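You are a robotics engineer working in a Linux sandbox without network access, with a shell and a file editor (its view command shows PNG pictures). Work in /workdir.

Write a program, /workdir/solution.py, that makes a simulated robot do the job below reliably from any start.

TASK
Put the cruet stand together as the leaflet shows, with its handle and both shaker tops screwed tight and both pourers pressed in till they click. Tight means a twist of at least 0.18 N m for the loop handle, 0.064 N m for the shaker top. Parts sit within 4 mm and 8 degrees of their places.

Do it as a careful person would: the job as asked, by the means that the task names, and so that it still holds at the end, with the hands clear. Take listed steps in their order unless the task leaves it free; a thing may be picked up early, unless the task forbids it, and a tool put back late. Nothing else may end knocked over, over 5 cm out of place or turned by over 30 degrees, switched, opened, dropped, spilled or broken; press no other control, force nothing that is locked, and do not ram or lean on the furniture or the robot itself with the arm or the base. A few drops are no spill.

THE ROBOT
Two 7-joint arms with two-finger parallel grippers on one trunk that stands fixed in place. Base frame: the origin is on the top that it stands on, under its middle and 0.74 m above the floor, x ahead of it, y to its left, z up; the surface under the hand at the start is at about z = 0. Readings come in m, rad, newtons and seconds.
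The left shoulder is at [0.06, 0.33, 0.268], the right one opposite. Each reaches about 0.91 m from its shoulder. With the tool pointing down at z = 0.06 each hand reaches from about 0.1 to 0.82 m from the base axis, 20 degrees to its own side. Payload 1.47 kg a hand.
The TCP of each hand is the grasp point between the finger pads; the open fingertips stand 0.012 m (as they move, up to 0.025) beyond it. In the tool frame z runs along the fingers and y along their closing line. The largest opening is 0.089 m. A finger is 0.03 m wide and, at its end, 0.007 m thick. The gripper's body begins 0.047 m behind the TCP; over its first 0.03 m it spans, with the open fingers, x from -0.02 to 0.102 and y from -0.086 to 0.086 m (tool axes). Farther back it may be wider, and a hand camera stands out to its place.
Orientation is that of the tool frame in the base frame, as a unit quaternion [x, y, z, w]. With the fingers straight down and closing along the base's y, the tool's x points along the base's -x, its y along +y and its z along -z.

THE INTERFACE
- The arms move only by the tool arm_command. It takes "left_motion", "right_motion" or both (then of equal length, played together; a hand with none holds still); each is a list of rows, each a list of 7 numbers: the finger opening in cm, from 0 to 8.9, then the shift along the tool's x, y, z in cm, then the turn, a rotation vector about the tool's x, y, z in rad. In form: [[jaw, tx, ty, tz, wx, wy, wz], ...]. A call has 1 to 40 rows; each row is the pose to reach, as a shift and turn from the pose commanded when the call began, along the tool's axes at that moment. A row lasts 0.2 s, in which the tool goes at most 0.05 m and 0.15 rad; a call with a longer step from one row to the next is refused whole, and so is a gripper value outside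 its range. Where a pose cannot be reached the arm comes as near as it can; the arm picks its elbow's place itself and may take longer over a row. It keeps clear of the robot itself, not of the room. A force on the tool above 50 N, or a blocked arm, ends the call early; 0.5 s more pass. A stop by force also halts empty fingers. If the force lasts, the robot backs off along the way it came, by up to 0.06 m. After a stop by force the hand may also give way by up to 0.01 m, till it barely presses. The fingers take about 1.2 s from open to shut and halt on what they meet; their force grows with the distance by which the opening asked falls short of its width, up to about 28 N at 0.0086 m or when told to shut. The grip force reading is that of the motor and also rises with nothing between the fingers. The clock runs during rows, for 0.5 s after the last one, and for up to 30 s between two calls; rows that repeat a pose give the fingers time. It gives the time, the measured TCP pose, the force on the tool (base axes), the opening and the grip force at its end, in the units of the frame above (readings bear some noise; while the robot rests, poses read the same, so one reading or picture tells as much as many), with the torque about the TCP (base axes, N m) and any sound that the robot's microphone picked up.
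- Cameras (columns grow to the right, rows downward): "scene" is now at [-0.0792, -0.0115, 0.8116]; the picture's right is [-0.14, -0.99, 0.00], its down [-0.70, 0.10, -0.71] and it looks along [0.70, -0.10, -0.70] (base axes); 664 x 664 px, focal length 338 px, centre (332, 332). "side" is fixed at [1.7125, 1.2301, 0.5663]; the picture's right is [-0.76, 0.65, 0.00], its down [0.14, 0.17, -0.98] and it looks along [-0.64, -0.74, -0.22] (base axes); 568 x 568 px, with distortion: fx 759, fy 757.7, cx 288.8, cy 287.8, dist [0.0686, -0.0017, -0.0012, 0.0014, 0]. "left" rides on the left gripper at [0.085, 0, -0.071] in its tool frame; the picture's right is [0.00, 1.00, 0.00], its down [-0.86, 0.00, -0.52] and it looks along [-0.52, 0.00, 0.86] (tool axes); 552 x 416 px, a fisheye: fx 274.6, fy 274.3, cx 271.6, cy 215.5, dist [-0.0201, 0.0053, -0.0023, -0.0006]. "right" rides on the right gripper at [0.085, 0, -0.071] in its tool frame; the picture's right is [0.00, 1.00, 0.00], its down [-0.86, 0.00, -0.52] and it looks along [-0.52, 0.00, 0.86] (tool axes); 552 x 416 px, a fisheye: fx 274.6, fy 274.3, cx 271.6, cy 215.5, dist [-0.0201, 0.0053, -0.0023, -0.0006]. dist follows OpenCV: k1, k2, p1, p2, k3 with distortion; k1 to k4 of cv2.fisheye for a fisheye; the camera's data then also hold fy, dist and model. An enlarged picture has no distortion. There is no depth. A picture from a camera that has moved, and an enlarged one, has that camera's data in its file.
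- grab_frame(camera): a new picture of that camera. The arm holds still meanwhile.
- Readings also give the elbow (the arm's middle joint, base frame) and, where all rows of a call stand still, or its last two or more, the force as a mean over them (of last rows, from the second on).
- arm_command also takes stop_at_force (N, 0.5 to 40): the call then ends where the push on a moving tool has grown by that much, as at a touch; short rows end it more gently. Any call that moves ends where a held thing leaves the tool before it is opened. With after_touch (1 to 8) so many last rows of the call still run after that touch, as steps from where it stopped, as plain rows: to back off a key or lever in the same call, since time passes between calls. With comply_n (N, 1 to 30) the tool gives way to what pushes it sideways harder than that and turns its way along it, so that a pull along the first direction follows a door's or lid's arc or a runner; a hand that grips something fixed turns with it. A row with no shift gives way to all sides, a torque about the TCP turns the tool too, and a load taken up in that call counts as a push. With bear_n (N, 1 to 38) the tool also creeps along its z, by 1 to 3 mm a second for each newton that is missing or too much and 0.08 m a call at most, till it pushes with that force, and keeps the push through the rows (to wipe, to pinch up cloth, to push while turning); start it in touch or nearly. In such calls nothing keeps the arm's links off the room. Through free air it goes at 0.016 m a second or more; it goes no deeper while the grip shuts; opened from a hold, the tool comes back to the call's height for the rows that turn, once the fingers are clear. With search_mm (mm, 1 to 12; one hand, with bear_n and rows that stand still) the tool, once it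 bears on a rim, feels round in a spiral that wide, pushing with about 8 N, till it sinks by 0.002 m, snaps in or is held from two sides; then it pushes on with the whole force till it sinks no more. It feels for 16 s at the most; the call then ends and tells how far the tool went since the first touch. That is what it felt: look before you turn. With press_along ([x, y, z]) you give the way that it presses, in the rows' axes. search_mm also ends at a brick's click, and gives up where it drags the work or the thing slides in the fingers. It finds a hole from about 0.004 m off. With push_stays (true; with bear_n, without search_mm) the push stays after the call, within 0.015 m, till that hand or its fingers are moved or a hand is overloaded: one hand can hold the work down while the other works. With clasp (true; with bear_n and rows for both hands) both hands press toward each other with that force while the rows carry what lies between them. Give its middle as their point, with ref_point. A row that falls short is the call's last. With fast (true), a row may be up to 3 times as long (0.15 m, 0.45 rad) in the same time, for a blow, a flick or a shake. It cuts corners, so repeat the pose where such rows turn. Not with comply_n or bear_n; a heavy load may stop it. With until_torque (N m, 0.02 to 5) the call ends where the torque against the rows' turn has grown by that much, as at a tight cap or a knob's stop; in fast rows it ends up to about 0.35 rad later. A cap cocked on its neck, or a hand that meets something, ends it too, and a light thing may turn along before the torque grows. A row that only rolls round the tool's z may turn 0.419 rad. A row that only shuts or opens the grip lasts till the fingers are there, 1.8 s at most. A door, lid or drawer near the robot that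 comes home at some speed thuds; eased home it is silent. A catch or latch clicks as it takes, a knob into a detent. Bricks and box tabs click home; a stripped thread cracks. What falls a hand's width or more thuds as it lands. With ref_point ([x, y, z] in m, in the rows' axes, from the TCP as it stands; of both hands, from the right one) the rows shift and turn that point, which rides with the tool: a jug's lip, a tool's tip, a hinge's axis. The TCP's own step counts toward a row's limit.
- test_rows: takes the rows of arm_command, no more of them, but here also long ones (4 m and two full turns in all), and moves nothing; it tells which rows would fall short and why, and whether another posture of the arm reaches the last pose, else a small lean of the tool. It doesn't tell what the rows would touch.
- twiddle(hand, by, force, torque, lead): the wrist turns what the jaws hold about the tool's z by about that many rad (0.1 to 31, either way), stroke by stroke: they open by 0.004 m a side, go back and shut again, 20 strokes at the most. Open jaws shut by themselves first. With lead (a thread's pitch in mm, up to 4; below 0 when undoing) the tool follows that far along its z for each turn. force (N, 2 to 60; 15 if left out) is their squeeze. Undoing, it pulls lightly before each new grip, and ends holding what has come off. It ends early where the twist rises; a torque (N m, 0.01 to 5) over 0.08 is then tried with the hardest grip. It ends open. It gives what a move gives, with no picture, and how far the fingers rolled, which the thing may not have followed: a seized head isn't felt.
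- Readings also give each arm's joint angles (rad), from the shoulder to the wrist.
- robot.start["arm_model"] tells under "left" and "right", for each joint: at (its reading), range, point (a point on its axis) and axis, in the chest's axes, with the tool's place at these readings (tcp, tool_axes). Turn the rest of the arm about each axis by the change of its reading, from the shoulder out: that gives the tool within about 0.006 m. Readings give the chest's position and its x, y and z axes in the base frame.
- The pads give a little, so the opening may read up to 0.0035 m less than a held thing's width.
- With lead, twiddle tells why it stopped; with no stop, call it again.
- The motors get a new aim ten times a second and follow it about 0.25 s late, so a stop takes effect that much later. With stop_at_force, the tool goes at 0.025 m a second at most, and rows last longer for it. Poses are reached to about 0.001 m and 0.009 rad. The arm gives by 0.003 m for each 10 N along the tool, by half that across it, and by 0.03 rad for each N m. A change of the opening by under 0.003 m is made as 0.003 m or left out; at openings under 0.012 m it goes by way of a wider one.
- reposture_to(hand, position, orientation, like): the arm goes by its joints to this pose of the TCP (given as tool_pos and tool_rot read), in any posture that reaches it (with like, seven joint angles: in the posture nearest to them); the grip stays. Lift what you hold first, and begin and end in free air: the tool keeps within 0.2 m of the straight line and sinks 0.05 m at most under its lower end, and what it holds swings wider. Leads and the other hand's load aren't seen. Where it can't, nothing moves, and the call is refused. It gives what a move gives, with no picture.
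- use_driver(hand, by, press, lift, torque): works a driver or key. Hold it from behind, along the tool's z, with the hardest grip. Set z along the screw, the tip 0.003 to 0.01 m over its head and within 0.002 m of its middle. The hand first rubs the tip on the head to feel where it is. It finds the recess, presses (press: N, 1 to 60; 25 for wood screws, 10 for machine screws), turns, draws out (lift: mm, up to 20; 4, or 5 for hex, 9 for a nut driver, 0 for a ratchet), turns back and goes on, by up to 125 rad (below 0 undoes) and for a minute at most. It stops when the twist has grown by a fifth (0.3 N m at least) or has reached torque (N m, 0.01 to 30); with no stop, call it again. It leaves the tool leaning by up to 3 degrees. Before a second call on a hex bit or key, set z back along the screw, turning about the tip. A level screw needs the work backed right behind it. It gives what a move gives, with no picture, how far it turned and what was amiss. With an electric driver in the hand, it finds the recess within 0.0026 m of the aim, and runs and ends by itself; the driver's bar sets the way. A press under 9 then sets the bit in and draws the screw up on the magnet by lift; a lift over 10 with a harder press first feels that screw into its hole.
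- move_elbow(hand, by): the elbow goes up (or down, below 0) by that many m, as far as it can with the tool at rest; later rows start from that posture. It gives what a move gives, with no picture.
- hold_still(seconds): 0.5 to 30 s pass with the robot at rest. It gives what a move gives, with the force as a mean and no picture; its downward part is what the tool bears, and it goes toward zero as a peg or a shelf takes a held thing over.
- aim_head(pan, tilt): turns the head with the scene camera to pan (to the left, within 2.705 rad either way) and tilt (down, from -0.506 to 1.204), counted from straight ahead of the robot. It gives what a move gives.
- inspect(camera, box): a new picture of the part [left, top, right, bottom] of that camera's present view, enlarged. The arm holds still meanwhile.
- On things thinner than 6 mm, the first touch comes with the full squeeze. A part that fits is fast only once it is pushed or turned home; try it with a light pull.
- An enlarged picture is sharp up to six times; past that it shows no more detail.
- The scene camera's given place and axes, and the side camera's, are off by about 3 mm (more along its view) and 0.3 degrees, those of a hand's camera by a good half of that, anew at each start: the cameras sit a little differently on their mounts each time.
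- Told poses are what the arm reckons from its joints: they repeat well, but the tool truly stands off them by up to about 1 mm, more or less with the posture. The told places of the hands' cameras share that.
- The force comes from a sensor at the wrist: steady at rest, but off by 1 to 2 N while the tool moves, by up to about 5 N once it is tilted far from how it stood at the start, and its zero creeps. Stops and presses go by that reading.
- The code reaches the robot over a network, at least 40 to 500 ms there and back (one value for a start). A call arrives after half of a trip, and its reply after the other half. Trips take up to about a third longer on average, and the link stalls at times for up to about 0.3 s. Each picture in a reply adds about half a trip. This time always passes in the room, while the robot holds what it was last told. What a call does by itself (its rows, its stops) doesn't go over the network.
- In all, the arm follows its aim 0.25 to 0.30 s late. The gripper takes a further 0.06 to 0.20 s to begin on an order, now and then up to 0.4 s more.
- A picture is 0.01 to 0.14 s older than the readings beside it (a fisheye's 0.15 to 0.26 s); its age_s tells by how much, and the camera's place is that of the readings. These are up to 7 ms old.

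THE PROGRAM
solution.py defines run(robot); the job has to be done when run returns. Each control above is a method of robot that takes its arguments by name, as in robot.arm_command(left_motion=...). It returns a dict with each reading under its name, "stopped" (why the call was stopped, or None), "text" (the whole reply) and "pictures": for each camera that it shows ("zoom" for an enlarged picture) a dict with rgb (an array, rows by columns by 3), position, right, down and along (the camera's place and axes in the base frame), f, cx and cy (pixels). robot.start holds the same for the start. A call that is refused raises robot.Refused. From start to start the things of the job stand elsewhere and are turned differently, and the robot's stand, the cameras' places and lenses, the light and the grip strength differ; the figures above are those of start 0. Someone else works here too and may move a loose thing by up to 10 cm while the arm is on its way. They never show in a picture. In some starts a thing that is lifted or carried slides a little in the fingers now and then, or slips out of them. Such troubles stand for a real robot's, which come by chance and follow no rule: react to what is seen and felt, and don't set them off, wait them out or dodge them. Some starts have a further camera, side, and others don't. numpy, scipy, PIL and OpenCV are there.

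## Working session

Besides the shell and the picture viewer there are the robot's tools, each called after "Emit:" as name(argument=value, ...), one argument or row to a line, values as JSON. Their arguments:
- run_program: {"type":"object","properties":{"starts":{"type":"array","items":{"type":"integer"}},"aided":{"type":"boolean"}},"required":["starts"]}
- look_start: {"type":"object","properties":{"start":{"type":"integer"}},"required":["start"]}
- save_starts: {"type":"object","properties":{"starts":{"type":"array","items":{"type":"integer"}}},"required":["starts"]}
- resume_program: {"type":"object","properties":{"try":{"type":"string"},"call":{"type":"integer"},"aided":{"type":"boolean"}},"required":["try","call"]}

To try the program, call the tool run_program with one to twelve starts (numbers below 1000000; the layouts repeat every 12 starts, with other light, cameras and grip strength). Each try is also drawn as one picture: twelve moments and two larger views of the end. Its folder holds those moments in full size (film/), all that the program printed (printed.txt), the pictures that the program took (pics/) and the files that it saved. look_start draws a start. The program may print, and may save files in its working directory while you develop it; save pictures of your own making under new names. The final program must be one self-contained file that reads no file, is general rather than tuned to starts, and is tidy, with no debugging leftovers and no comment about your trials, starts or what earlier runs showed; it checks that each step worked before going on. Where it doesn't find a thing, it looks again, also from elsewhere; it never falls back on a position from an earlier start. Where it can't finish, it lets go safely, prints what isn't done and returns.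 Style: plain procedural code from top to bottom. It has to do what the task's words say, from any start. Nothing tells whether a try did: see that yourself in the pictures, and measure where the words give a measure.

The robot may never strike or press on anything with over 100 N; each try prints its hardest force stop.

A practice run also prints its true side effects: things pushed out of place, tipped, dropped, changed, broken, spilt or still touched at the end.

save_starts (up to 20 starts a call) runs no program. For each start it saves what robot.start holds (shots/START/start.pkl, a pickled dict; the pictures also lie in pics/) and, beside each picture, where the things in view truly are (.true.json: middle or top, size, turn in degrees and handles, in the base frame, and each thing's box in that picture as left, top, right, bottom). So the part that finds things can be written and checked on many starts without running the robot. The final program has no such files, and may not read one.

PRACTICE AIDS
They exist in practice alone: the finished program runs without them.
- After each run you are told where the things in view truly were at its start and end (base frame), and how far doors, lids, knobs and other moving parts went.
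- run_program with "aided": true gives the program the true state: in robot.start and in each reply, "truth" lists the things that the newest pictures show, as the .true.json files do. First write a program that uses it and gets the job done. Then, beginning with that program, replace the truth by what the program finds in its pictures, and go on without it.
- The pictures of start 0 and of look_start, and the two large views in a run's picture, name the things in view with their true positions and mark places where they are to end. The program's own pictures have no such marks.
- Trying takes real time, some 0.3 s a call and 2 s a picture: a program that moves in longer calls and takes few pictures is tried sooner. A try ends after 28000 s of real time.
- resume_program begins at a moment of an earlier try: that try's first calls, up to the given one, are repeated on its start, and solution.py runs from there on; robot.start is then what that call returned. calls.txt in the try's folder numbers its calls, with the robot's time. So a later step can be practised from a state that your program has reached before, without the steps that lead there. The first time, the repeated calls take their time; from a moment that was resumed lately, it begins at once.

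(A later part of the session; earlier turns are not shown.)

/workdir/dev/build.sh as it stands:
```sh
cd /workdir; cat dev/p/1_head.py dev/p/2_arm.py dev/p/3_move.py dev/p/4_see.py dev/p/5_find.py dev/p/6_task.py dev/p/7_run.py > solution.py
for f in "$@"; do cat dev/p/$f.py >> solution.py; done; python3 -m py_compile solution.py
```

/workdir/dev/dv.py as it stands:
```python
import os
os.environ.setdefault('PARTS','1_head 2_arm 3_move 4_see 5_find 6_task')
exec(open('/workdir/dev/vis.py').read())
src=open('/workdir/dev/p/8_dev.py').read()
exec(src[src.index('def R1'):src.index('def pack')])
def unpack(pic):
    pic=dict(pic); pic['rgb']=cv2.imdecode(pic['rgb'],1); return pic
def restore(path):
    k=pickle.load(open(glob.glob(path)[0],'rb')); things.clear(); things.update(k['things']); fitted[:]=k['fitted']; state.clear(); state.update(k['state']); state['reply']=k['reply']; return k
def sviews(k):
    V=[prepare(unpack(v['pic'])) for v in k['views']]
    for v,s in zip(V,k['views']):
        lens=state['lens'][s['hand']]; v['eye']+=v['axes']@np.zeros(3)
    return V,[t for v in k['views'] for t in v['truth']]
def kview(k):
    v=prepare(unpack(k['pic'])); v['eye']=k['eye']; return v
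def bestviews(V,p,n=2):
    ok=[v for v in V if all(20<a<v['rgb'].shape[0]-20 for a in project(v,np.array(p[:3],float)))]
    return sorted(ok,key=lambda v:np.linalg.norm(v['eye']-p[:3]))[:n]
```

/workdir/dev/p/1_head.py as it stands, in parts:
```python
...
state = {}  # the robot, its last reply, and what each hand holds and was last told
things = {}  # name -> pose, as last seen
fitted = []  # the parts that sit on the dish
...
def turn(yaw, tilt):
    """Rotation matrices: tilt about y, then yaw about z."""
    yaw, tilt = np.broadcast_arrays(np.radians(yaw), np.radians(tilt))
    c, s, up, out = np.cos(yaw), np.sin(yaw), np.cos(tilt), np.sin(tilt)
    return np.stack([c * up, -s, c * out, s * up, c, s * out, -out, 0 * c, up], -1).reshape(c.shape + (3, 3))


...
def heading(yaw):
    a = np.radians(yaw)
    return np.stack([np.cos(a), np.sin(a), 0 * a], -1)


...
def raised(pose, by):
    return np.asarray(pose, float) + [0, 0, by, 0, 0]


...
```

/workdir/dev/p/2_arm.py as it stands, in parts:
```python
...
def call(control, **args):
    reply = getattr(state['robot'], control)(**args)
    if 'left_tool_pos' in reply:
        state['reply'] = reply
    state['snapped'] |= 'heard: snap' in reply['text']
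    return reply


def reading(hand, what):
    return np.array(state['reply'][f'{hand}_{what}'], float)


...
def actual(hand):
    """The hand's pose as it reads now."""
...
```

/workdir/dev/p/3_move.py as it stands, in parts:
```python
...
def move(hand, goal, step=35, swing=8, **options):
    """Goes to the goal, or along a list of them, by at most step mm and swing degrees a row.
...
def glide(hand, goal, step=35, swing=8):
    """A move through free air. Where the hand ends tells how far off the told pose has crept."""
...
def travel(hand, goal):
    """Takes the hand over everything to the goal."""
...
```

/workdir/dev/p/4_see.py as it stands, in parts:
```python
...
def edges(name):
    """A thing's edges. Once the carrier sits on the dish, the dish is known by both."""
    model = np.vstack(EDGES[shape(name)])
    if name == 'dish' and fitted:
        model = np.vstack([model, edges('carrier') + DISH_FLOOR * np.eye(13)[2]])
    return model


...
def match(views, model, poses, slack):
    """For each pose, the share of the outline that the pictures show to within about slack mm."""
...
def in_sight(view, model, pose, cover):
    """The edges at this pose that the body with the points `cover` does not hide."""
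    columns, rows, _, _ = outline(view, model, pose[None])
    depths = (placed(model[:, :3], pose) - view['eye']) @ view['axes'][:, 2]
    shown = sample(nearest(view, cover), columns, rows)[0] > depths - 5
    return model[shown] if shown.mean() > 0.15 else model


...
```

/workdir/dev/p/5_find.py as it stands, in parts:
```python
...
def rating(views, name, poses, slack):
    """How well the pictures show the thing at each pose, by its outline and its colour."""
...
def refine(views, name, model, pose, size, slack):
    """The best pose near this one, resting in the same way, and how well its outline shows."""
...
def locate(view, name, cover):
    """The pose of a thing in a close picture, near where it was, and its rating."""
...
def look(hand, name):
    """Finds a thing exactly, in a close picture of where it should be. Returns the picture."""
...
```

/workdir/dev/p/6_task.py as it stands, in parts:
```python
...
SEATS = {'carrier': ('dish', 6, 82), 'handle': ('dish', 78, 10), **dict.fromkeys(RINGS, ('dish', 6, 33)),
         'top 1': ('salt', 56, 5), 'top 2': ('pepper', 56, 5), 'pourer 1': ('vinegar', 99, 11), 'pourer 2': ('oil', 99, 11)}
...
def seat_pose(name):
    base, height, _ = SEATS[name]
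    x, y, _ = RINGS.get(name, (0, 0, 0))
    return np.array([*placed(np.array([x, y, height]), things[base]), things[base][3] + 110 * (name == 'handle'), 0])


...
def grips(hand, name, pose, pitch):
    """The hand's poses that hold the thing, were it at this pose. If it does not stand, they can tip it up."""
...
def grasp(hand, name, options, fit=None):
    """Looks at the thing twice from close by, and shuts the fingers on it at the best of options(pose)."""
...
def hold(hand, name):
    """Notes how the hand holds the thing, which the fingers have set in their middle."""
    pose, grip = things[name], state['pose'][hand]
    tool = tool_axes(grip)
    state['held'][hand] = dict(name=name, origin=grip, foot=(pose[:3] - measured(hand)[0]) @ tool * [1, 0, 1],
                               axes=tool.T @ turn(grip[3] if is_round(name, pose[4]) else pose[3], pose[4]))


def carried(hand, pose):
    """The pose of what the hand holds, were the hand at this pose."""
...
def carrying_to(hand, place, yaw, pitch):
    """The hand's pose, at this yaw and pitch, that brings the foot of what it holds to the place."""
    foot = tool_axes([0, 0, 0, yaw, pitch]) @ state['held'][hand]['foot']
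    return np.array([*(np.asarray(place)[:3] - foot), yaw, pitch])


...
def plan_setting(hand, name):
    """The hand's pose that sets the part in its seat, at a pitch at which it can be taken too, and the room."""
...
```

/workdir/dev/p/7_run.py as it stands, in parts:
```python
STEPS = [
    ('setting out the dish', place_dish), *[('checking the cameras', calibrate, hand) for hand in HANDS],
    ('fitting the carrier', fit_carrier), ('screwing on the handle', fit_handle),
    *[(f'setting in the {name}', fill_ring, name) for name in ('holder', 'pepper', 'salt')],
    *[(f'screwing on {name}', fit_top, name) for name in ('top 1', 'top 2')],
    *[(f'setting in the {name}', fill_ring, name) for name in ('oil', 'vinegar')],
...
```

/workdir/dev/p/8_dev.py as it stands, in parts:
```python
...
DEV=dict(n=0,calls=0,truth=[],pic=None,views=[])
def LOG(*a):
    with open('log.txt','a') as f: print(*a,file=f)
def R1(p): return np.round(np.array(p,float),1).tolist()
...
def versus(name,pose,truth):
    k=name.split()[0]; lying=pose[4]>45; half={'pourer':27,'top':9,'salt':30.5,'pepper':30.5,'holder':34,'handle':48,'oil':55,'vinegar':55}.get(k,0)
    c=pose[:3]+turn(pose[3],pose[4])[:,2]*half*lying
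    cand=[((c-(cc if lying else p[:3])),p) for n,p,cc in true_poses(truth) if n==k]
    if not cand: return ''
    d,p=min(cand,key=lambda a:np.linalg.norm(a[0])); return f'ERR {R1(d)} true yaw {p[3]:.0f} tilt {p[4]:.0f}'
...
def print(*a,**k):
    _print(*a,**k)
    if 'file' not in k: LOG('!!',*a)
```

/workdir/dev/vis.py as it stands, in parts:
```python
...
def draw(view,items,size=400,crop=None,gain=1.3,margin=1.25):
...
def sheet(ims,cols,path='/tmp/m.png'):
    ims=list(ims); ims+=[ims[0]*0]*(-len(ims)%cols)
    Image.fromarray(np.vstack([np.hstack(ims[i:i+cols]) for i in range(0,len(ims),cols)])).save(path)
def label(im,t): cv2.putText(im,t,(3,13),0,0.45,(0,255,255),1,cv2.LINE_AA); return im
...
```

View /tmp/m.png

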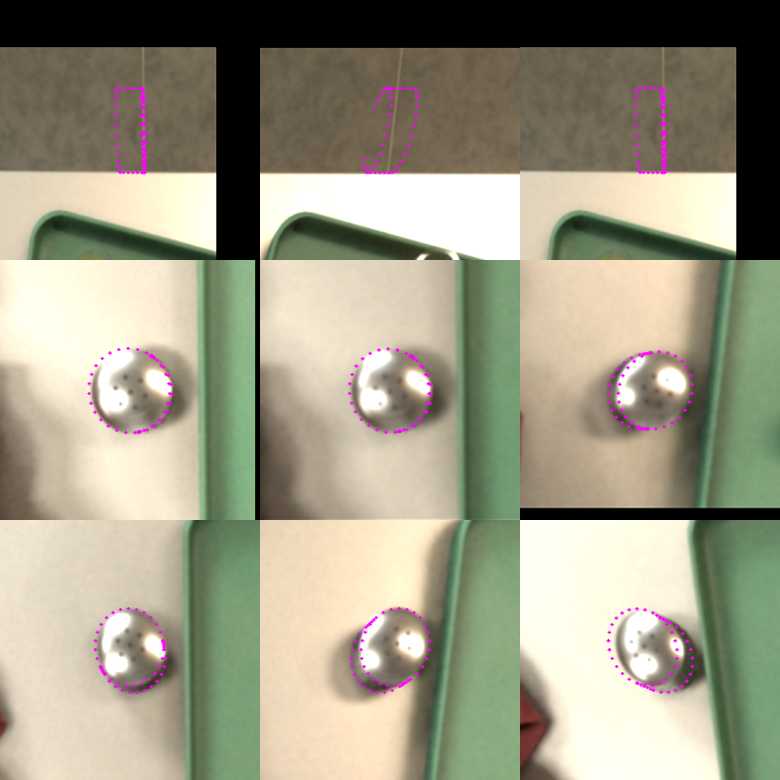

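```bash
cd /workdir; cat >> dev/dv.py <<'E'
def show(run,ns,size=330,cols=3,margin=1.9):
    ims=[]
    for n in ns:
        k=restore(f'/workdir/runs/{run}/k{n:03d}.pkl'); v=kview(k); p,r=k['found']
        m=in_sight(v,edges(k['name']),p,k['cover'].astype(float))
        ims.append(label(draw(v,[(m,p)],size,margin=margin,gain=1.1),f"k{n} {k['name']} {r:.2f}"))
    sheet(ims,cols)
E
python3 - <<'E'
exec(open('/workdir/dev/dv.py').read())
show('029_start4',[43,47,48,49,52,55,62,63,67,69,54,58],300,4)
E
sed -n '313,330p;386,400p;465,474p' runs/029_start4/log.txt | cut -c1-200
```

```text
#283 563 travel<deliver l [533.1, -12.4, 163.9, 71.6, 30.3] F[0.1, 1.1, -0.6] T0.04 w31.9 [0.4, 0.4, 0.1, 1.8, 0.6, 1.0, -1.8]
#284 565 travel<deliver l [541.7, -35.2, 121.6, 49.9, 30.1] F[0.0, 0.6, -0.2] T0.05 w31.9 [0.4, 0.7, 0.1, 1.5, 0.5, 1.2, -2.0]
   LOOK k047 salt [542.1, -33.2, 6.0, -160.0, 0.0] rate 0.35 moved 2.0 ERR [1.1, 3.8, 0.0] true yaw 130 tilt 0
#286 567 lower<lower l [541.1, -33.5, 113.5, 49.9, 30.1] F[0.2, 0.5, -0.3] T0.03 w31.9
#287 569 lower<lower l [542.2, -34.0, 97.1, 49.9, 30.1] F[0.2, 0.6, 0.5] T0.04 w31.9 stopped in row 9 (left hand): TOUCH
   LOWER short 4.8
#288 582 feel_for_seat<deliver l [545.0, -31.5, 91.5, 49.1, 30.6] F[0.2, 0.4, 0.6] T0.03 w31.6 the left tool went since the first touch: [0.0025, 0.0025, -0.0054] stopped in row 2 (left hand): it sank
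#289 583 set_jaws<release l [545.1, -31.4, 91.5, 49.1, 30.6] F[0.0, 0.7, -0.3] T0.05 w43.7
#290 585 release<deliver l [545.6, -31.5, 151.7, 49.1, 30.5] F[0.1, 0.5, 0.1] T0.04 w43.7
   LOOK k048 top 1 [541.2, -37.8, 62.0, 50.0, 0.0] rate 0.59 moved 4.7 ERR [-47.8, -38.8, 44.0] true yaw 8 tilt 180
   GRASP left [542.1, -33.2, 91.7, 50.0, 30.0] gap 7.3 opening 44
#292 587 travel<grasp l [542.0, -33.4, 151.9, 49.9, 29.6] F[0.2, 0.6, -0.2] T0.04 w43.7 [0.4, 0.6, 0.1, 1.5, 0.5, 1.2, -2.0]
   LOOK k049 salt [542.9, -35.7, 6.0, -160.0, 0.0] rate 0.72 moved 2.6 ERR [0.9, 1.3, 0.0] true yaw 136 tilt 0
#294 589 grasp<fit_top l [543.3, -35.5, 146.0, 49.9, 30.1] F[0.2, 0.6, -0.2] T0.03 w43.7
   LOOK k050 salt [542.9, -35.6, 6.0, -160.0, 0.0] rate 0.68 moved 0.1 ERR [0.9, 1.4, 0.0] true yaw 136 tilt 0
#296 591 grasp<fit_top l [542.9, -35.3, 127.4, 49.9, 30.1] F[0.3, 0.4, -0.2] T0.02 w43.7
#297 593 grasp<fit_top l [542.3, -35.5, 91.6, 49.9, 30.1] F[0.0, 0.6, -0.1] T0.05 w43.7
#298 595 set_jaws<grasp l [542.5, -35.1, 91.2, 49.9, 29.7] F[0.2, 0.3, 0.2] T0.02 w24.4
#355 695 grasp<fit_top l [543.4, -35.3, 126.8, -129.9, -30.1] F[0.5, 0.1, 0.0] T0.0 w43.7
#356 697 grasp<fit_top l [543.2, -34.4, 91.9, -129.9, -30.1] F[0.6, 0.5, -0.1] T0.01 w43.7
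#357 699 set_jaws<grasp l [543.1, -34.3, 91.9, -129.9, -30.1] F[0.4, 0.2, 0.2] T0.01 w31.6
#358 700 fit_top<attempt l [544.9, -35.5, 91.8, -129.8, -30.1] F[-1.7, 1.8, 11.7] T0.01 w31.6
#359 703 fit_top<attempt l [545.6, -36.6, 91.6, -159.7, -29.6] F[0.4, -0.5, 10.5] T0.02 w31.6
#360 704 fit_top<attempt l [543.7, -34.5, 91.6, -160.2, -30.1] F[0.5, 0.2, 0.8] T0.01 w31.6
#361 705 set_jaws<fit_top l [543.8, -34.5, 91.6, -160.2, -30.1] F[0.6, 0.1, -0.1] T0.01 w39.5
#362 709 fit_top<attempt l [542.9, -34.8, 93.3, -70.0, -29.9] F[0.0, 0.5, -0.4] T0.0 w39.5
#363 710 set_jaws<fit_top l [543.0, -34.8, 93.4, -70.1, -29.9] F[-0.2, 0.4, 0.1] T0.0 w31.6
#364 712 fit_top<attempt l [545.2, -35.9, 93.3, -70.0, -30.2] F[-1.9, 1.6, 10.6] T0.01 w31.6
#365 715 fit_top<attempt l [545.3, -36.2, 93.3, -160.0, -30.0] F[-0.2, -0.5, 11.9] T0.01 w31.6
#366 717 fit_top<attempt l [543.4, -34.7, 93.7, -160.0, -30.2] F[0.6, -0.1, 0.5] T0.01 w31.6
#367 718 set_jaws<fit_top l [543.5, -34.6, 93.6, -160.0, -30.2] F[0.8, 0.1, 0.2] T0.0 w39.5
#368 722 fit_top<attempt l [543.6, -34.4, 93.4, -69.8, -30.1] F[0.0, 0.6, -0.1] T-0.01 w39.5
#369 724 set_jaws<fit_top l [543.6, -34.5, 93.3, -69.9, -30.1] F[0.0, 0.7, -0.2] T-0.01 w31.6
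#434 863 set_jaws<fit_top l [543.6, -34.9, 87.7, -70.1, -30.2] F[-0.1, 0.2, -0.3] T0.01 w31.6
#435 865 push<fit_top l [545.4, -36.4, 87.3, -70.2, -30.5] F[-1.9, 1.6, 11.2] T-0.03 w31.6
#436 866 push<fit_top l [545.3, -36.3, 87.2, -70.2, -30.7] F[-0.7, 1.0, 12.0] T-0.02 w31.6
#437 870 fit_top<attempt l [544.8, -37.8, 87.4, -130.2, -30.4] F[-0.1, -1.8, 13.8] T0.02 w31.6
#438 871 fit_top<attempt l [545.0, -38.1, 87.4, -130.2, -30.4] F[0.7, -0.5, 1.9] T-0.01 w31.6
#439 873 set_jaws<fit_top l [545.0, -38.1, 86.5, -130.2, -30.4] F[0.6, 0.3, -0.2] T-0.01 w39.5
#440 874 fit_top<attempt l [543.7, -34.8, 87.2, -130.2, -30.4] F[0.2, 0.3, -0.1] T0.02 w39.5
#441 876 set_jaws<release l [543.8, -35.0, 87.2, -130.3, -30.0] F[0.6, 0.0, 0.1] T-0.01 w43.7
#442 878 release<fit_top l [543.8, -35.1, 147.4, -130.2, -29.8] F[0.6, 0.1, 0.1] T-0.01 w43.7
   LOOK k058 salt [544.1, -34.5, 6.0, -159.6, 0.0] rate 0.62 moved 0.8 ERR [1.1, 1.5, 0.0] true yaw 108 tilt 0
```

View /tmp/m.png

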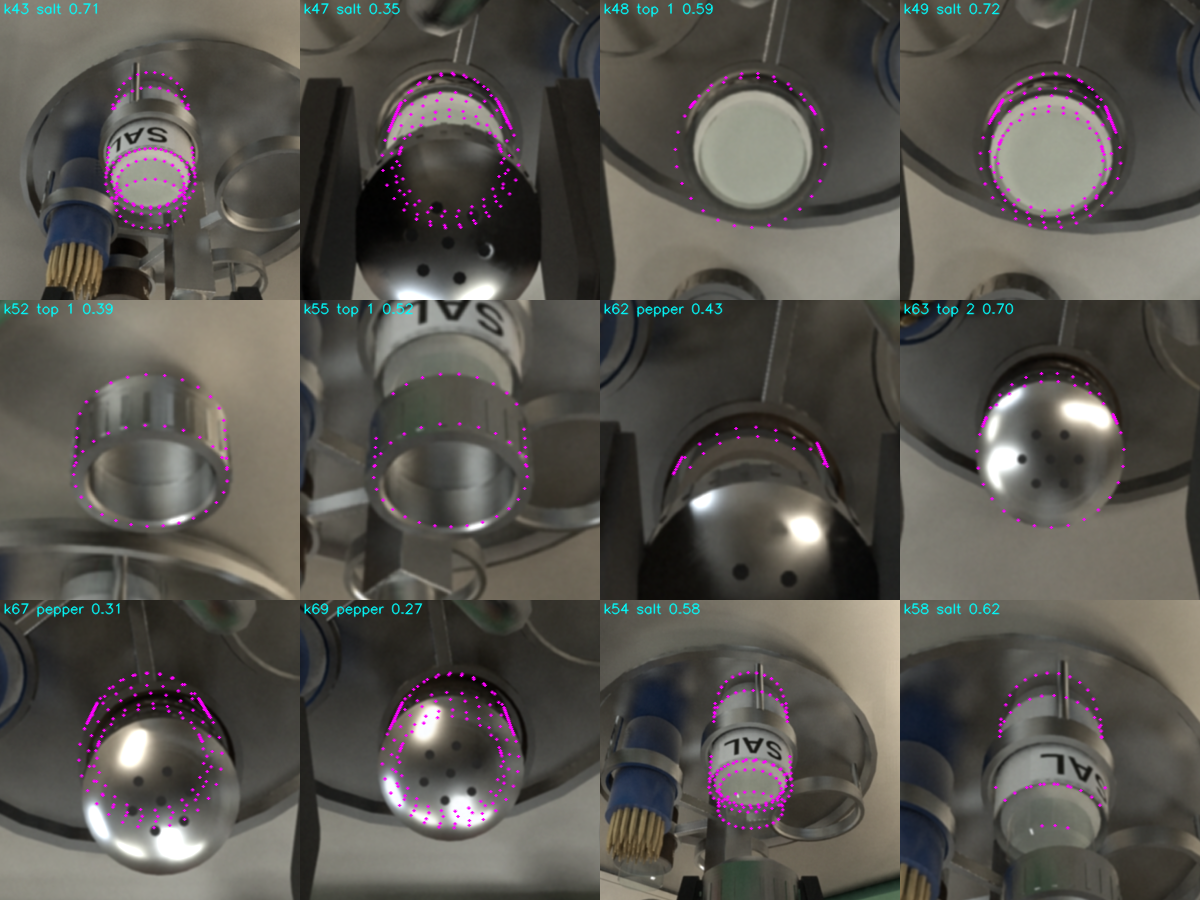

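```bash
cd /workdir; awk '/STEP fit_top/{f=1} f' runs/029_start4/log.txt | grep -n "fit_top<attempt\|STEP" | grep -v "w39\|w40" | awk '{ if ($0 ~ /TORQUE|STEP/ || $0 ~ /F\[[^]]*, [0-9][0-9]\.[0-9]\]/) print }' | cut -c1-150 | head -50; sed -n '606,630p' runs/029_start4/log.txt | cut -c1-150;  sed -n '343,364p' runs/029_start4/log.txt | grep "search\|top"; sed -n '137,200p' runs/029_start4/log.txt | grep -v set_jaws | tail -16 | cut -c1-160
```

```text
1:== STEP fit_top ('top 1',) a044 after call 275
86:#358 700 fit_top<attempt l [544.9, -35.5, 91.8, -129.8, -30.1] F[-1.7, 1.8, 11.7] T0.01 w31.6
87:#359 703 fit_top<attempt l [545.6, -36.6, 91.6, -159.7, -29.6] F[0.4, -0.5, 10.5] T0.02 w31.6
92:#364 712 fit_top<attempt l [545.2, -35.9, 93.3, -70.0, -30.2] F[-1.9, 1.6, 10.6] T0.01 w31.6
93:#365 715 fit_top<attempt l [545.3, -36.2, 93.3, -160.0, -30.0] F[-0.2, -0.5, 11.9] T0.01 w31.6
98:#370 725 fit_top<attempt l [545.2, -35.6, 93.1, -69.9, -30.4] F[-1.3, 1.3, 10.7] T-0.01 w31.6
99:#371 728 fit_top<attempt l [544.7, -36.8, 92.9, -160.0, -30.0] F[-0.6, -1.0, 11.9] T0.0 w31.6
104:#376 737 fit_top<attempt l [544.9, -36.2, 92.5, -69.8, -30.2] F[-1.8, 1.2, 11.6] T-0.01 w31.6
105:#377 742 fit_top<attempt l [544.7, -37.0, 92.4, -159.7, -29.6] F[-0.3, -1.0, 12.3] T0.01 w31.6
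110:#382 751 fit_top<attempt l [545.0, -35.9, 91.3, -70.1, -30.1] F[-2.1, 1.7, 10.7] T0.0 w31.6
111:#383 754 fit_top<attempt l [544.6, -37.2, 91.1, -159.7, -29.7] F[-1.1, -0.3, 11.5] T0.0 w31.6
116:#388 763 fit_top<attempt l [544.4, -36.4, 90.3, -70.1, -30.1] F[-2.1, 1.8, 10.6] T-0.04 w31.6
117:#389 767 fit_top<attempt l [544.9, -36.7, 90.3, -159.6, -29.8] F[0.3, -0.4, 11.4] T0.02 w31.6
122:#394 776 fit_top<attempt l [544.9, -35.7, 89.8, -70.0, -30.5] F[-1.5, 1.5, 10.5] T0.0 w31.6
123:#395 780 fit_top<attempt l [545.1, -37.3, 89.7, -159.8, -29.7] F[0.0, -0.6, 11.3] T0.01 w31.6
129:#401 792 fit_top<attempt l [545.1, -36.5, 88.8, -160.1, -29.6] F[-0.4, 0.4, 11.5] T0.03 w31.6
134:#406 801 fit_top<attempt l [545.1, -36.1, 88.9, -70.1, -30.2] F[-2.3, 2.1, 11.8] T-0.02 w31.6
135:#407 806 fit_top<attempt l [545.3, -36.9, 88.8, -159.9, -29.8] F[0.2, -0.5, 12.9] T0.02 w31.6
141:#413 819 fit_top<attempt l [545.3, -36.7, 87.2, -159.8, -30.0] F[0.1, -0.3, 11.0] T0.01 w31.6
146:#418 828 fit_top<attempt l [544.9, -36.7, 88.2, -70.1, -30.2] F[-2.5, 1.7, 11.6] T0.0 w31.6
147:#419 833 fit_top<attempt l [545.0, -36.7, 88.0, -159.7, -29.9] F[-0.6, -0.3, 13.1] T0.01 w31.6
152:#424 842 fit_top<attempt l [545.0, -36.2, 88.0, -70.0, -30.2] F[-1.5, 1.0, 11.3] T-0.01 w31.6
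153:#425 846 fit_top<attempt l [544.4, -37.3, 87.6, -159.9, -29.7] F[0.5, -0.3, 11.3] T0.01 w31.6
158:#430 856 fit_top<attempt l [545.9, -37.0, 87.2, -70.1, -30.9] F[-1.4, 1.7, 14.9] T-0.01 w31.6
159:#431 858 fit_top<attempt l [545.2, -39.0, 87.1, -100.4, -30.4] F[0.4, 0.6, 0.7] T-0.02 w31.6 stopped in row 5 (left hand): TORQUE
165:#437 870 fit_top<attempt l [544.8, -37.8, 87.4, -130.2, -30.4] F[-0.1, -1.8, 13.8] T0.02 w31.6
172:== STEP fit_top ('top 2',) a059 after call 443
213:#480 960 fit_top<attempt l [490.6, -19.8, 91.4, 89.7, 30.2] F[-3.5, 2.9, 13.1] T-0.01 w31.6
214:#481 963 fit_top<attempt l [488.3, -18.7, 90.6, 29.9, 30.3] F[-7.5, 6.0, 15.0] T0.03 w31.6
219:#486 971 fit_top<attempt l [491.4, -19.2, 92.6, 100.1, 30.3] F[-2.0, 2.5, 11.2] T-0.01 w31.6
220:#487 974 fit_top<attempt l [489.1, -19.1, 91.9, 30.0, 29.9] F[-5.6, 5.7, 15.0] T0.04 w31.6
225:#492 983 fit_top<attempt l [491.3, -19.8, 92.9, 99.9, 30.2] F[-3.5, 2.1, 12.4] T-0.03 w31.6
226:#493 986 fit_top<attempt l [489.2, -18.7, 92.0, 30.0, 29.9] F[-6.2, 5.7, 15.2] T0.03 w31.6
231:#498 994 fit_top<attempt l [490.7, -20.1, 92.3, 99.8, 30.0] F[-3.0, 2.4, 12.6] T-0.03 w31.9
232:#499 997 fit_top<attempt l [489.7, -18.8, 91.0, 29.9, 30.0] F[-5.7, 5.7, 15.3] T0.05 w31.9
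237:#504 1006 fit_top<attempt l [491.2, -19.4, 91.4, 99.9, 30.0] F[-2.4, 2.5, 12.1] T-0.04 w31.6
238:#505 1009 fit_top<attempt l [490.1, -18.6, 90.5, 29.9, 29.8] F[-4.7, 5.0, 14.5] T0.02 w31.6
243:#510 1018 fit_top<attempt l [491.2, -19.6, 90.6, 100.1, 30.0] F[-4.1, 4.3, 13.5] T-0.03 w31.1
244:#511 1021 fit_top<attempt l [490.5, -18.5, 89.7, 30.1, 30.0] F[-4.2, 5.2, 14.4] T0.03 w31.1
249:#516 1029 fit_top<attempt l [491.1, -19.9, 90.4, 100.2, 30.0] F[-1.5, 2.0, 12.4] T-0.05 w31.9
250:#517 1032 fit_top<attempt l [489.9, -18.9, 89.3, 29.9, 29.8] F[-4.9, 5.1, 14.8] T0.04 w31.9
255:#522 1040 fit_top<attempt l [491.3, -19.3, 89.0, 100.1, 30.3] F[-2.7, 3.3, 11.9] T-0.02 w31.6
256:#523 1043 fit_top<attempt l [490.7, -18.8, 88.1, 29.9, 29.9] F[-4.0, 4.7, 13.2] T0.01 w31.6
261:#528 1052 fit_top<attempt l [491.3, -19.4, 89.0, 99.7, 30.1] F[-4.2, 4.2, 13.9] T-0.02 w31.6
262:#529 1054 fit_top<attempt l [491.2, -18.7, 88.0, 30.1, 29.8] F[-4.1, 4.8, 14.0] T0.01 w31.6
267:#534 1063 fit_top<attempt l [491.3, -19.8, 87.8, 100.0, 30.0] F[-3.1, 3.3, 12.0] T-0.03 w31.6
268:#535 1066 fit_top<attempt l [490.8, -19.0, 86.9, 29.9, 29.7] F[-4.4, 4.6, 12.5] T0.02 w31.6
273:#540 1074 fit_top<attempt l [491.5, -19.4, 87.1, 99.9, 30.0] F[-1.9, 2.6, 10.2] T0.02 w31.6
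274:#541 1077 fit_top<attempt l [491.0, -18.4, 86.7, 41.9, 29.8] F[-0.3, 0.8, 1.4] T-0.01 w31.6 stopped in row 9 (left hand): TORQUE
278:#545 1084 fit_top<attempt l [492.0, -19.4, 87.3, 100.0, 30.2] F[-2.0, 3.2, 13.0] T-0.01 w31.6
#585 1133 straighten<travel r [469.9, -99.6, 340.2, 180.0, 14.9] F[-0.7, 0.6, -0.6] T-0.01 w43.7 [0.0, -0.2, 0.5, 2.0, -0.0, 1.1, 0.5]
#586 1135 straighten<travel r [469.7, -99.8, 340.1, 180.0, 14.9] F[-0.7, 0.3, -0.7] T-0.01 w43.7 [0.5, -0.2, 0.0, 2.0, -0.1, 1.1, 0.6]
#587 1137 travel<survey r [469.7, -290.2, 339.8, 180.0, 14.9] F[-0.6, 0.6, -0.3] T-0.02 w43.7 [0.4, -0.4, -0.2, 2.2, -0.2, 1.1, 0.2]
#592 1141 travel<survey r [469.7, -480.4, 339.6, 179.9, 14.7] F[-0.6, 0.7, -0.5] T-0.03 w43.7 [0.3, -0.4, -0.6, 2.1, -0.2, 1.1, -0.2]
      search top 2 0.50
   SURVEY s070 missing [] 18 s
       leaflet [212.5, -267.5, 0.0, 1.4, 0.0] 
       tray 1 [545.5, 177.0, 0.0, 0.1, 0.0] 
       tray 2 [545.5, 177.0, 0.0, 0.1, 0.0] 
       dish [499.1, -70.9, 0.0, -233.2, 0.0] ERR [0.1, -0.9, 0.0] true yaw -142 tilt 0
       carrier [499.0, -71.2, 6.0, -233.2, 0.0] ERR [0.7, 0.1, 0.0] true yaw 128 tilt 0
       oil [619.0, -354.5, 0.0, 0.0, 0.0] ERR [1.0, -0.5, -4.0] true yaw 93 tilt 0
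       vinegar [448.0, 107.0, 4.0, 0.0, 0.0] ERR [1.0, 2.0, 0.0] true yaw 90 tilt 0
       pepper [491.3, -22.2, 6.0, -62.4, 0.0] ERR [-0.7, -4.2, 0.0] true yaw 81 tilt 0
       salt [551.8, -94.0, 6.0, -222.3, 0.0] ERR [2.8, -1.0, 0.0] true yaw 47 tilt 0
       socket 1 [448.0, 252.0, 4.0, 0.0, 0.0] 
       socket 2 [527.8, 252.0, 4.0, 0.0, 0.0] 
       handle [499.1, -70.9, 74.0, -137.7, 0.0] ERR [0.1, -0.9, 0.0] true yaw 223 tilt 0
       top 1 [551.8, -94.0, 56.0, -192.6, 0.0] ERR [8.8, 1.0, -29.0] true yaw -80 tilt 180
       top 2 [763.9, -462.6, 16.0, 90.8, 90.0] ERR [220.7, -358.6, -60.0] true yaw -80 tilt 180
       holder [539.8, -40.7, 6.0, -171.9, 0.0] ERR [0.8, 0.3, 0.0] true yaw 58 tilt 0
       pourer 1 [461.9, 297.8, 15.3, 327.4, 87.8] ERR [0.7, 2.2, 0.4] true yaw -122 tilt 90
       pourer 2 [645.1, 153.5, 16.5, 57.8, 91.5] ERR [0.5, 1.3, -0.2] true yaw -31 tilt 90
   GRASP right [763.9, -462.6, 35.3, -269.2, 0.0] gap -100.0 opening 42
!! Mishap: there is no room to take the top 2.
      search top 1 0.70
       top 1 [590.0, 1.0, 0.0, 0.0, 0.0] ERR [1.0, 0.0, -18.0] true yaw 8 tilt 180
       top 2 [556.8, 159.2, 4.0, 0.0, 0.0] ERR [0.8, 2.2, 0.0] true yaw -49 tilt 0
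#158 338 fit_handle<attempt r [499.6, -70.6, 151.7, -59.3, 0.1] F[-0.4, 0.4, -0.2] T-0.01 w68.0
#160 342 fit_handle<attempt r [499.5, -70.5, 151.4, -59.3, 0.1] F[-2.1, -0.7, 3.7] T0.02 w8.1
#161 348 fit_handle<attempt r [499.2, -69.9, 150.7, 120.7, -0.0] F[-2.1, 0.6, 5.1] T0.02 w8.1
#162 349 fit_handle<attempt r [499.2, -69.9, 150.7, 120.7, -0.0] F[-0.4, 2.9, 2.1] T0.01 w8.1
#164 354 fit_handle<attempt r [499.2, -70.9, 150.5, -59.3, -0.0] F[-0.4, 0.2, 0.0] T-0.01 w68.0
#166 357 fit_handle<attempt r [499.6, -70.8, 150.4, -59.3, -0.0] F[-2.0, -0.7, 3.9] T0.02 w8.1
#167 361 fit_handle<attempt r [498.7, -70.4, 150.0, -151.2, -0.0] F[-0.1, 0.5, 0.1] T-0.11 w8.1 stopped in row 14 (right hand): TORQUE
#168 362 push<tighten_handle r [498.6, -70.4, 150.0, -151.2, -0.0] F[-4.1, -1.7, 6.1] T-0.04 w8.1
#169 363 push<tighten_handle r [498.6, -70.4, 149.9, -151.2, 0.1] F[0.4, -0.2, 4.5] T-0.03 w8.1
#170 364 tighten_handle<fit_handle r [498.6, -70.3, 149.9, -153.8, 0.2] F[0.2, -0.7, 4.8] T0.18 w8.1
#171 365 tighten_handle<fit_handle r [498.5, -70.4, 149.9, -156.6, 0.2] F[0.0, -0.7, 4.1] T0.28 w8.1
#172 366 tighten_handle<fit_handle r [498.4, -70.6, 149.9, -159.4, 0.2] F[0.8, -0.4, 3.6] T0.28 w8.1
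#173 367 tighten_handle<fit_handle r [498.0, -70.6, 149.9, -162.3, 0.2] F[1.1, -0.2, 5.2] T0.37 w8.1
#174 368 tighten_handle<fit_handle r [497.9, -70.5, 149.9, -165.3, 0.2] F[-0.8, -1.3, 6.3] T0.48 w8.1
#177 375 release<fit_handle r [497.4, -70.6, 210.2, -165.2, 0.2] F[-0.4, 0.4, 0.0] T-0.01 w39.5
   LOOK k026 dish [499.2, -70.6, 0.0, -170.8, 0.0] rate 0.48 moved 0.1 ERR [0.2, -0.6, 0.0] true yaw -81 tilt 0
```

```bash
cd /workdir; python3 - <<'E'
exec(open('/workdir/dev/dv.py').read())
k=restore('runs/029_start4/s051.pkl'); V,T=sviews(k)
for p in ([589,1,0,0,0],[589,1,18,0,180]):
    q,_=refine(V,'top 1',edges('top'),np.array(p,float),2,1); print('survey',q,rating(V,'top 1',q[None],1),match(V,edges('top'),q[None],1))
for n in (45,46,52,53,60,61):
    k=restore(f'runs/029_start4/k{n:03d}.pkl'); v=kview(k); p=k['found'][0]; out=[]
    for h,t in ((0,0),(18,180)):
        things[k['name']]=np.array([p[0],p[1],p[2]+h,0,t]); out.append(locate(v,k['name'],k['cover'].astype(float)))
    print(n,out)
E
```

```text
survey [590.25   1.5    0.     0.     0.  ] [0.67] [0.67]
survey [589.75   2.5   18.     0.   180.  ] [0.67] [0.67]
45 [(array([592.38, 346.12,   0.  ,   0.  ,   0.  ]), np.float64(0.5995430361095186)), (array([592.75, 346.75,  18.  ,   0.  , 180.  ]), np.float64(0.4333947125654669))]
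46 [(array([592.5 , 346.25,   0.  ,   0.  ,   0.  ]), np.float64(0.5837968177716879)), (array([592.88, 346.88,  18.  ,   0.  , 180.  ]), np.float64(0.45853639862263484))]
52 [(array([587.5 ,  -0.38,   0.  ,   0.  ,   0.  ]), np.float64(0.39480785009122077)), (array([590.12,   2.25,  18.  ,   0.  , 180.  ]), np.float64(0.6521447515060459))]
53 [(array([587.62,  -1.  ,   0.  ,   0.  ,   0.  ]), np.float64(0.39542050428789044)), (array([590.  ,   1.88,  18.  ,   0.  , 180.  ]), np.float64(0.6596675259415037))]
60 [(array([556.38, 158.12,   4.  ,   0.  ,   0.  ]), np.float64(0.5540117075743591)), (array([556.62, 157.5 ,  22.  ,   0.  , 180.  ]), np.float64(0.3644388142202036))]
61 [(array([556.38, 158.38,   4.  ,   0.  ,   0.  ]), np.float64(0.5801119890729327)), (array([557.  , 157.75,  22.  ,   0.  , 180.  ]), np.float64(0.3589730088486385))]
```

```bash
cd /workdir; sed -n '1,3p;273,278p' runs/029_start4/calls.txt | cut -c1-160; grep -n "#27[3-7] " runs/029_start4/log.txt | cut -c1-100; cat > dev/mkresume.py <<'E'
"""usage: mkresume.py RUN aNNN [experiment.py]  -> dev/p/9_resume.py; prints the call number"""
import sys,pickle,base64,zlib,re
run,tag=sys.argv[1:3]
raw=open(f'/workdir/runs/{run}/{tag}.pkl','rb').read(); k=pickle.loads(raw)
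line=[l for l in open(f'/workdir/runs/{run}/log.txt') if l.startswith('== STEP') and f' {tag} ' in l][0]
step,args=re.match(r'== STEP (\w+) (\(.*\)) a',line).groups()
out=f'''

import base64,zlib
SAVED=pickle.loads(zlib.decompress(base64.b64decode({base64.b64encode(zlib.compress(raw))!r})))
def begin(robot):
    things.clear(); things.update(SAVED['things']); fitted[:]=SAVED['fitted']; state.update(SAVED['state']); state.update(robot=robot,reply=SAVED['reply']); DEV['calls']=SAVED['calls']
    patch_state()
def patch_state(): pass
while not (STEPS[0][1].__name__=={step!r} and tuple(STEPS[0][2:])=={args}): del STEPS[0]
'''
if len(sys.argv)>3: out+=open(sys.argv[3]).read()
open('/workdir/dev/p/9_resume.py','w').write(out); print('call',k['calls'],step,args)
E
cat > /tmp/exp1.py <<'E'
def patch_state():
    things['tray 2']=np.array([522.,-433,0,3,0])
def TQ(hand): return reading(hand,'ft_torque')
def trial(hand,name,yaw,pitch,offsets,force):
    base,_,entry=SEATS[name]
    goal=carrying_to(hand,seat_pose(name),yaw,pitch); H=turn(yaw,0)
    for dx,dy in offsets:
        g=goal+[*(H@[dx,dy,0]),0,0]
        glide(hand,raised(g,entry+5)); e0=(actual(hand)-g)[:3]@H; f0,t0=reading(hand,'ft_force'),TQ(hand)
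        st=move(hand,raised(g,-1),step=1.5,stop_at_force=force)
        e=(actual(hand)-goal)[:3]@H; f,t=(reading(hand,'ft_force')-f0)@H,(TQ(hand)-t0)@H
        LOG('   TRIAL',(dx,dy),'err above',R1(e0[:2]),'at stop',R1(e),'F',R1(f),'T',np.round(t,2).tolist(),bool(st))
        if e[2]>2:
            move(hand,raised(state['pose'][hand],-2)); f,t=(reading(hand,'ft_force')-f0)@H,(TQ(hand)-t0)@H
            LOG('      pushed',R1((actual(hand)-goal)[:3]@H),'F',R1(f),'T',np.round(t,2).tolist())
        move(hand,raised(actual(hand),0)*[1,1,0,1,1]+[0,0,goal[2]+entry+5,0,0])
def truth_of(hand,*names):
    T=call('grab_frame',camera=hand)['truth']+call('grab_frame',camera='scene')['truth']
    for n in names: LOG('   TRUTH',n,versus(n,carried(hand,actual(hand)) if state['held'][hand] and state['held'][hand]['name']==n else things[n],T))
def run(robot):
    begin(robot); hand,name='left','top 1'
    goal,gap=plan_setting(hand,name)
    grasp(hand,name,lambda pose: grips(hand,name,pose,goal[4])); hold(hand,name)
    yaw,pitch=goal[3:]
    over=carrying_to(hand,raised(seat_pose(name),29),yaw,pitch)
    travel(hand,over+[*(35*heading(yaw)),0,0]); look(hand,'salt'); truth_of(hand,name)
    glide(hand,over)
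    trial(hand,name,yaw,pitch,[(0,0),(0.7,0),(-0.7,0),(0,0.7),(0,-0.7),(1.4,0),(-1.4,0),(0,1.4),(0,-1.4)],2.5); 
    glide(hand,over+[*(35*heading(yaw)),0,0]); look(hand,'salt'); truth_of(hand,name); glide(hand,over)
    trial(hand,name,yaw,pitch,[(0,0),(2.1,0),(-2.1,0),(0,2.1),(0,-2.1),(3,0),(-3,0),(0,3),(0,-3),(0,0)],2.5); 
    glide(hand,over+[*(35*heading(yaw)),0,0]); look(hand,'salt'); truth_of(hand,name)
E
python3 dev/mkresume.py 029_start4 a044 /tmp/exp1.py; bash dev/build.sh 8_dev 9_resume
```

```text
1 1.4 s aim_head
2 1.6 s inspect
3 3.2 s arm_command
273 540.5 s arm_command
274 542.5 s arm_command
275 542.8 s inspect
276 547.6 s arm_command
277 547.9 s inspect
278 549.2 s arm_command
301:#273 540 set_jaws<release l [542.4, -36.2, 70.1, -160.0, -20.0] F[0.5, 0.1, 0.2] T0.01 w43.7
302:#274 542 release<deliver l [542.4, -36.1, 130.0, -160.0, -20.0] F[0.5, 0.2, -0.5] T0.02 w43.7
306:#276 548 travel<grasp l [593.0, 346.1, 90.3, -109.9, 30.1] F[0.1, -0.3, -0.3] T0.01 w44.0 [0.3, 
call 275 fit_top ('top 1',)
```

Emit:
resume_program(
  try="029_start4",
  call=275,
  aided=true,
)

```text
start 4: the program crashed; ended at 616 s after 44 calls; force stops 0; side effects: cruet top0 is still touched; picture: runs/030_start4/film.png
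truly, at the start (base frame, m): cruet stand dish middle [0.627, -0.084, 0.044], turned -78.0 degrees; ring carrier middle [0.467, -0.416, 0.038], turned 93.0 degrees; oil cruet middle [0.619, -0.353, 0.059], turned 93.0 degrees; vinegar cruet middle [0.447, 0.105, 0.059], turned 90.0 degrees; salt shaker middle [0.547, 0.105, 0.035], turned 90.0 degrees; pepper shaker middle [0.623, -0.433, 0.035], turned 93.0 degrees; toothpick holder middle [0.637, 0.1, 0.038], turned 90.0 degrees; loop handle middle [0.566, -0.511, 0.052], turned 93.0 degrees; pourer middle [0.485, 0.283, 0.016], turned -39.0 degrees; pourer middle [0.657, 0.176, 0.016], turned 58.0 degrees; shaker top middle [0.591, 0.345, 0.009], turned -152.0 degrees; shaker top middle [0.556, 0.157, 0.013], turned -49.0 degrees; cruet leaflet middle [0.219, -0.264, 0.133], turned 91.0 degrees; right cruet tray middle [0.547, 0.175, 0.008], turned 90.0 degrees
truly, at the end (base frame, m): cruet stand dish middle [0.503, -0.067, 0.044], turned -79.0 degrees; ring carrier middle [0.502, -0.059, 0.04], turned -169.0 degrees; oil cruet middle [0.618, -0.354, 0.059], turned 93.0 degrees; vinegar cruet middle [0.447, 0.105, 0.059], turned 90.0 degrees; salt shaker middle [0.556, -0.021, 0.07], turned 137.0 degrees; pepper shaker middle [0.453, -0.05, 0.037], turned -167.0 degrees; toothpick holder middle [0.494, -0.017, 0.04], turned 122.0 degrees; loop handle middle [0.503, -0.067, 0.122], turned -163.0 degrees; pourer middle [0.484, 0.281, 0.016], turned -122.0 degrees; pourer middle [0.659, 0.175, 0.016], turned -31.0 degrees; shaker top middle [0.566, -0.007, 0.1], turned 11.0 degrees; shaker top middle [0.556, 0.157, 0.013], turned -49.0 degrees; right cruet tray middle [0.547, 0.175, 0.008], turned 90.0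 degrees; left cruet tray middle [0.522, -0.433, 0.01], turned 93.0 degrees; cruet leaflet middle [0.219, -0.264, 0.133], turned 91.0 degrees
Traceback (most recent call last):
  File "solution.py", line 1540, in run
    glide(hand,over+[*(35*heading(yaw)),0,0]); look(hand,'salt'); truth_of(hand,name); glide(hand,over)
                                               ~~~~^^^^^^^^^^^^^
  File "solution.py", line 884, in look
    raise RuntimeError(f'the {name} is not where it should be')
RuntimeError: the salt is not where it should be
```

```bash
cd /workdir; grep -v "^#" runs/030_start4/log.txt | cut -c1-170; tail -22 runs/030_start4/log.txt | grep "^#" | cut -c1-150
```

```text
   GRASP left [592.2, 346.8, 29.7, 250.0, 30.0] gap 14.4 opening 44
   LOOK k001 top 1 [592.4, 346.2, 0.0, 0.0, 0.0] rate 0.57 moved 0.5 ERR [1.4, 1.2, 0.0] true yaw -152 tilt 0
   LOOK k002 top 1 [592.4, 346.2, 0.0, 0.0, 0.0] rate 0.57 moved 0.0 ERR [1.4, 1.2, 0.0] true yaw -152 tilt 0
   LOOK k003 salt [542.2, -35.4, 6.0, -160.0, 0.0] rate 0.87 moved 0.7 ERR [1.2, 1.6, 0.0] true yaw 130 tilt 0
   TRUTH top 1 ERR [-1.0, -1.4, 0.3] true yaw 8 tilt 0
   TRIAL (0, 0) err above [0.1, -0.1] at stop [0.1, -0.5, 4.9] F [-0.0, -0.1, 0.6] T [0.02, 0.01, -0.01] True
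      pushed [0.1, -0.7, 4.9] F [0.2, 0.7, 3.5] T [0.04, 0.06, -0.01]
   TRIAL (0.7, 0) err above [0.4, 0.5] at stop [0.9, 0.4, 5.2] F [-0.1, -0.3, 1.3] T [-0.04, 0.03, 0.0] True
      pushed [0.7, -0.0, 5.0] F [-0.5, -0.3, 3.6] T [-0.02, 0.06, -0.01]
   TRIAL (-0.7, 0) err above [-0.1, 0.0] at stop [-1.3, -0.1, 0.3] F [-0.4, 0.3, 0.5] T [-0.03, 0.0, 0.03] True
   TRIAL (0, 0.7) err above [-0.5, -0.4] at stop [-0.5, 0.4, 0.5] F [-0.9, -0.2, 1.7] T [-0.09, 0.07, 0.02] True
   TRIAL (0, -0.7) err above [-0.2, 0.3] at stop [-0.6, -1.1, 0.4] F [-0.3, -0.3, 1.4] T [0.03, -0.02, -0.02] True
   TRIAL (1.4, 0) err above [-1.2, 0.1] at stop [0.6, -0.1, 0.7] F [1.3, 0.7, 1.0] T [0.04, -0.05, 0.01] True
   TRIAL (-1.4, 0) err above [0.4, 0.5] at stop [-2.0, -0.1, 0.5] F [-0.2, -0.1, 1.4] T [0.04, -0.0, -0.01] True
   TRIAL (0, 1.4) err above [-0.3, -0.0] at stop [-0.2, 0.6, 0.9] F [0.4, 1.7, 1.6] T [0.09, 0.01, 0.0] True
   TRIAL (0, -1.4) err above [0.4, 0.4] at stop [-0.5, -1.0, 0.7] F [-0.2, -0.1, 1.0] T [0.04, 0.01, 0.0] True
   LOOK k004 salt [542.2, -32.6, 6.0, -160.0, 0.0] rate 0.24 moved 2.9 ERR [-24.9, -1.2, -37.6] true yaw 137 tilt 30
#303 590 trial<run l [542.3, -35.9, 101.5, 50.1, 30.2] F[-1.1, 0.1, -0.8] T0.06 w31.9
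#304 592 trial<run l [542.6, -36.7, 92.1, 50.1, 30.2] F[-1.1, -0.3, 0.6] T0.04 w31.9 stopped in row 9 (left hand): TOUCH
#305 594 trial<run l [542.6, -36.6, 101.9, 50.1, 30.1] F[0.2, 0.5, -0.8] T0.03 w31.9
#306 595 trial<run l [542.2, -35.3, 101.7, 50.0, 30.3] F[-0.9, -1.3, -0.8] T0.03 w31.9
#307 597 trial<run l [542.6, -35.1, 92.4, 50.0, 30.5] F[-0.6, 0.1, 0.2] T0.04 w31.6 stopped in row 9 (left hand): TOUCH
#308 599 trial<run l [542.5, -34.8, 101.5, 50.0, 30.4] F[0.2, 0.6, -1.0] T0.04 w31.6
#309 600 trial<run l [541.1, -36.0, 102.1, 49.9, 30.1] F[0.0, 0.6, -0.9] T0.05 w31.6
#310 602 trial<run l [541.0, -37.1, 92.2, 50.0, 29.8] F[-0.1, 0.4, 0.5] T0.04 w31.6 stopped in row 9 (left hand): TOUCH
#311 604 trial<run l [540.4, -36.9, 101.5, 50.0, 29.7] F[0.4, 0.6, -1.2] T0.02 w31.6
#312 605 trial<run l [540.9, -34.9, 102.4, 49.9, 29.8] F[0.9, -1.5, -0.8] T0.04 w31.6
#313 607 trial<run l [541.6, -35.3, 92.6, 50.0, 30.3] F[-0.1, -0.1, 0.8] T0.04 w31.6 stopped in row 9 (left hand): TOUCH
#314 609 trial<run l [541.3, -35.2, 101.5, 50.0, 30.2] F[0.5, 0.3, -0.9] T0.02 w31.6
#315 610 trial<run l [543.2, -35.9, 101.3, 50.0, 30.2] F[0.0, 0.4, -0.7] T0.02 w31.6
#316 612 trial<run l [542.6, -36.6, 92.4, 49.9, 29.9] F[0.0, 0.2, 0.3] T0.02 w31.6 stopped in row 9 (left hand): TOUCH
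#317 614 trial<run l [542.2, -36.4, 101.4, 49.9, 29.9] F[0.0, 0.6, -1.0] T0.04 w31.6
#318 615 run<<module> l [564.6, -8.4, 120.6, 49.9, 30.0] F[-0.9, 0.0, -0.5] T0.01 w31.6
```

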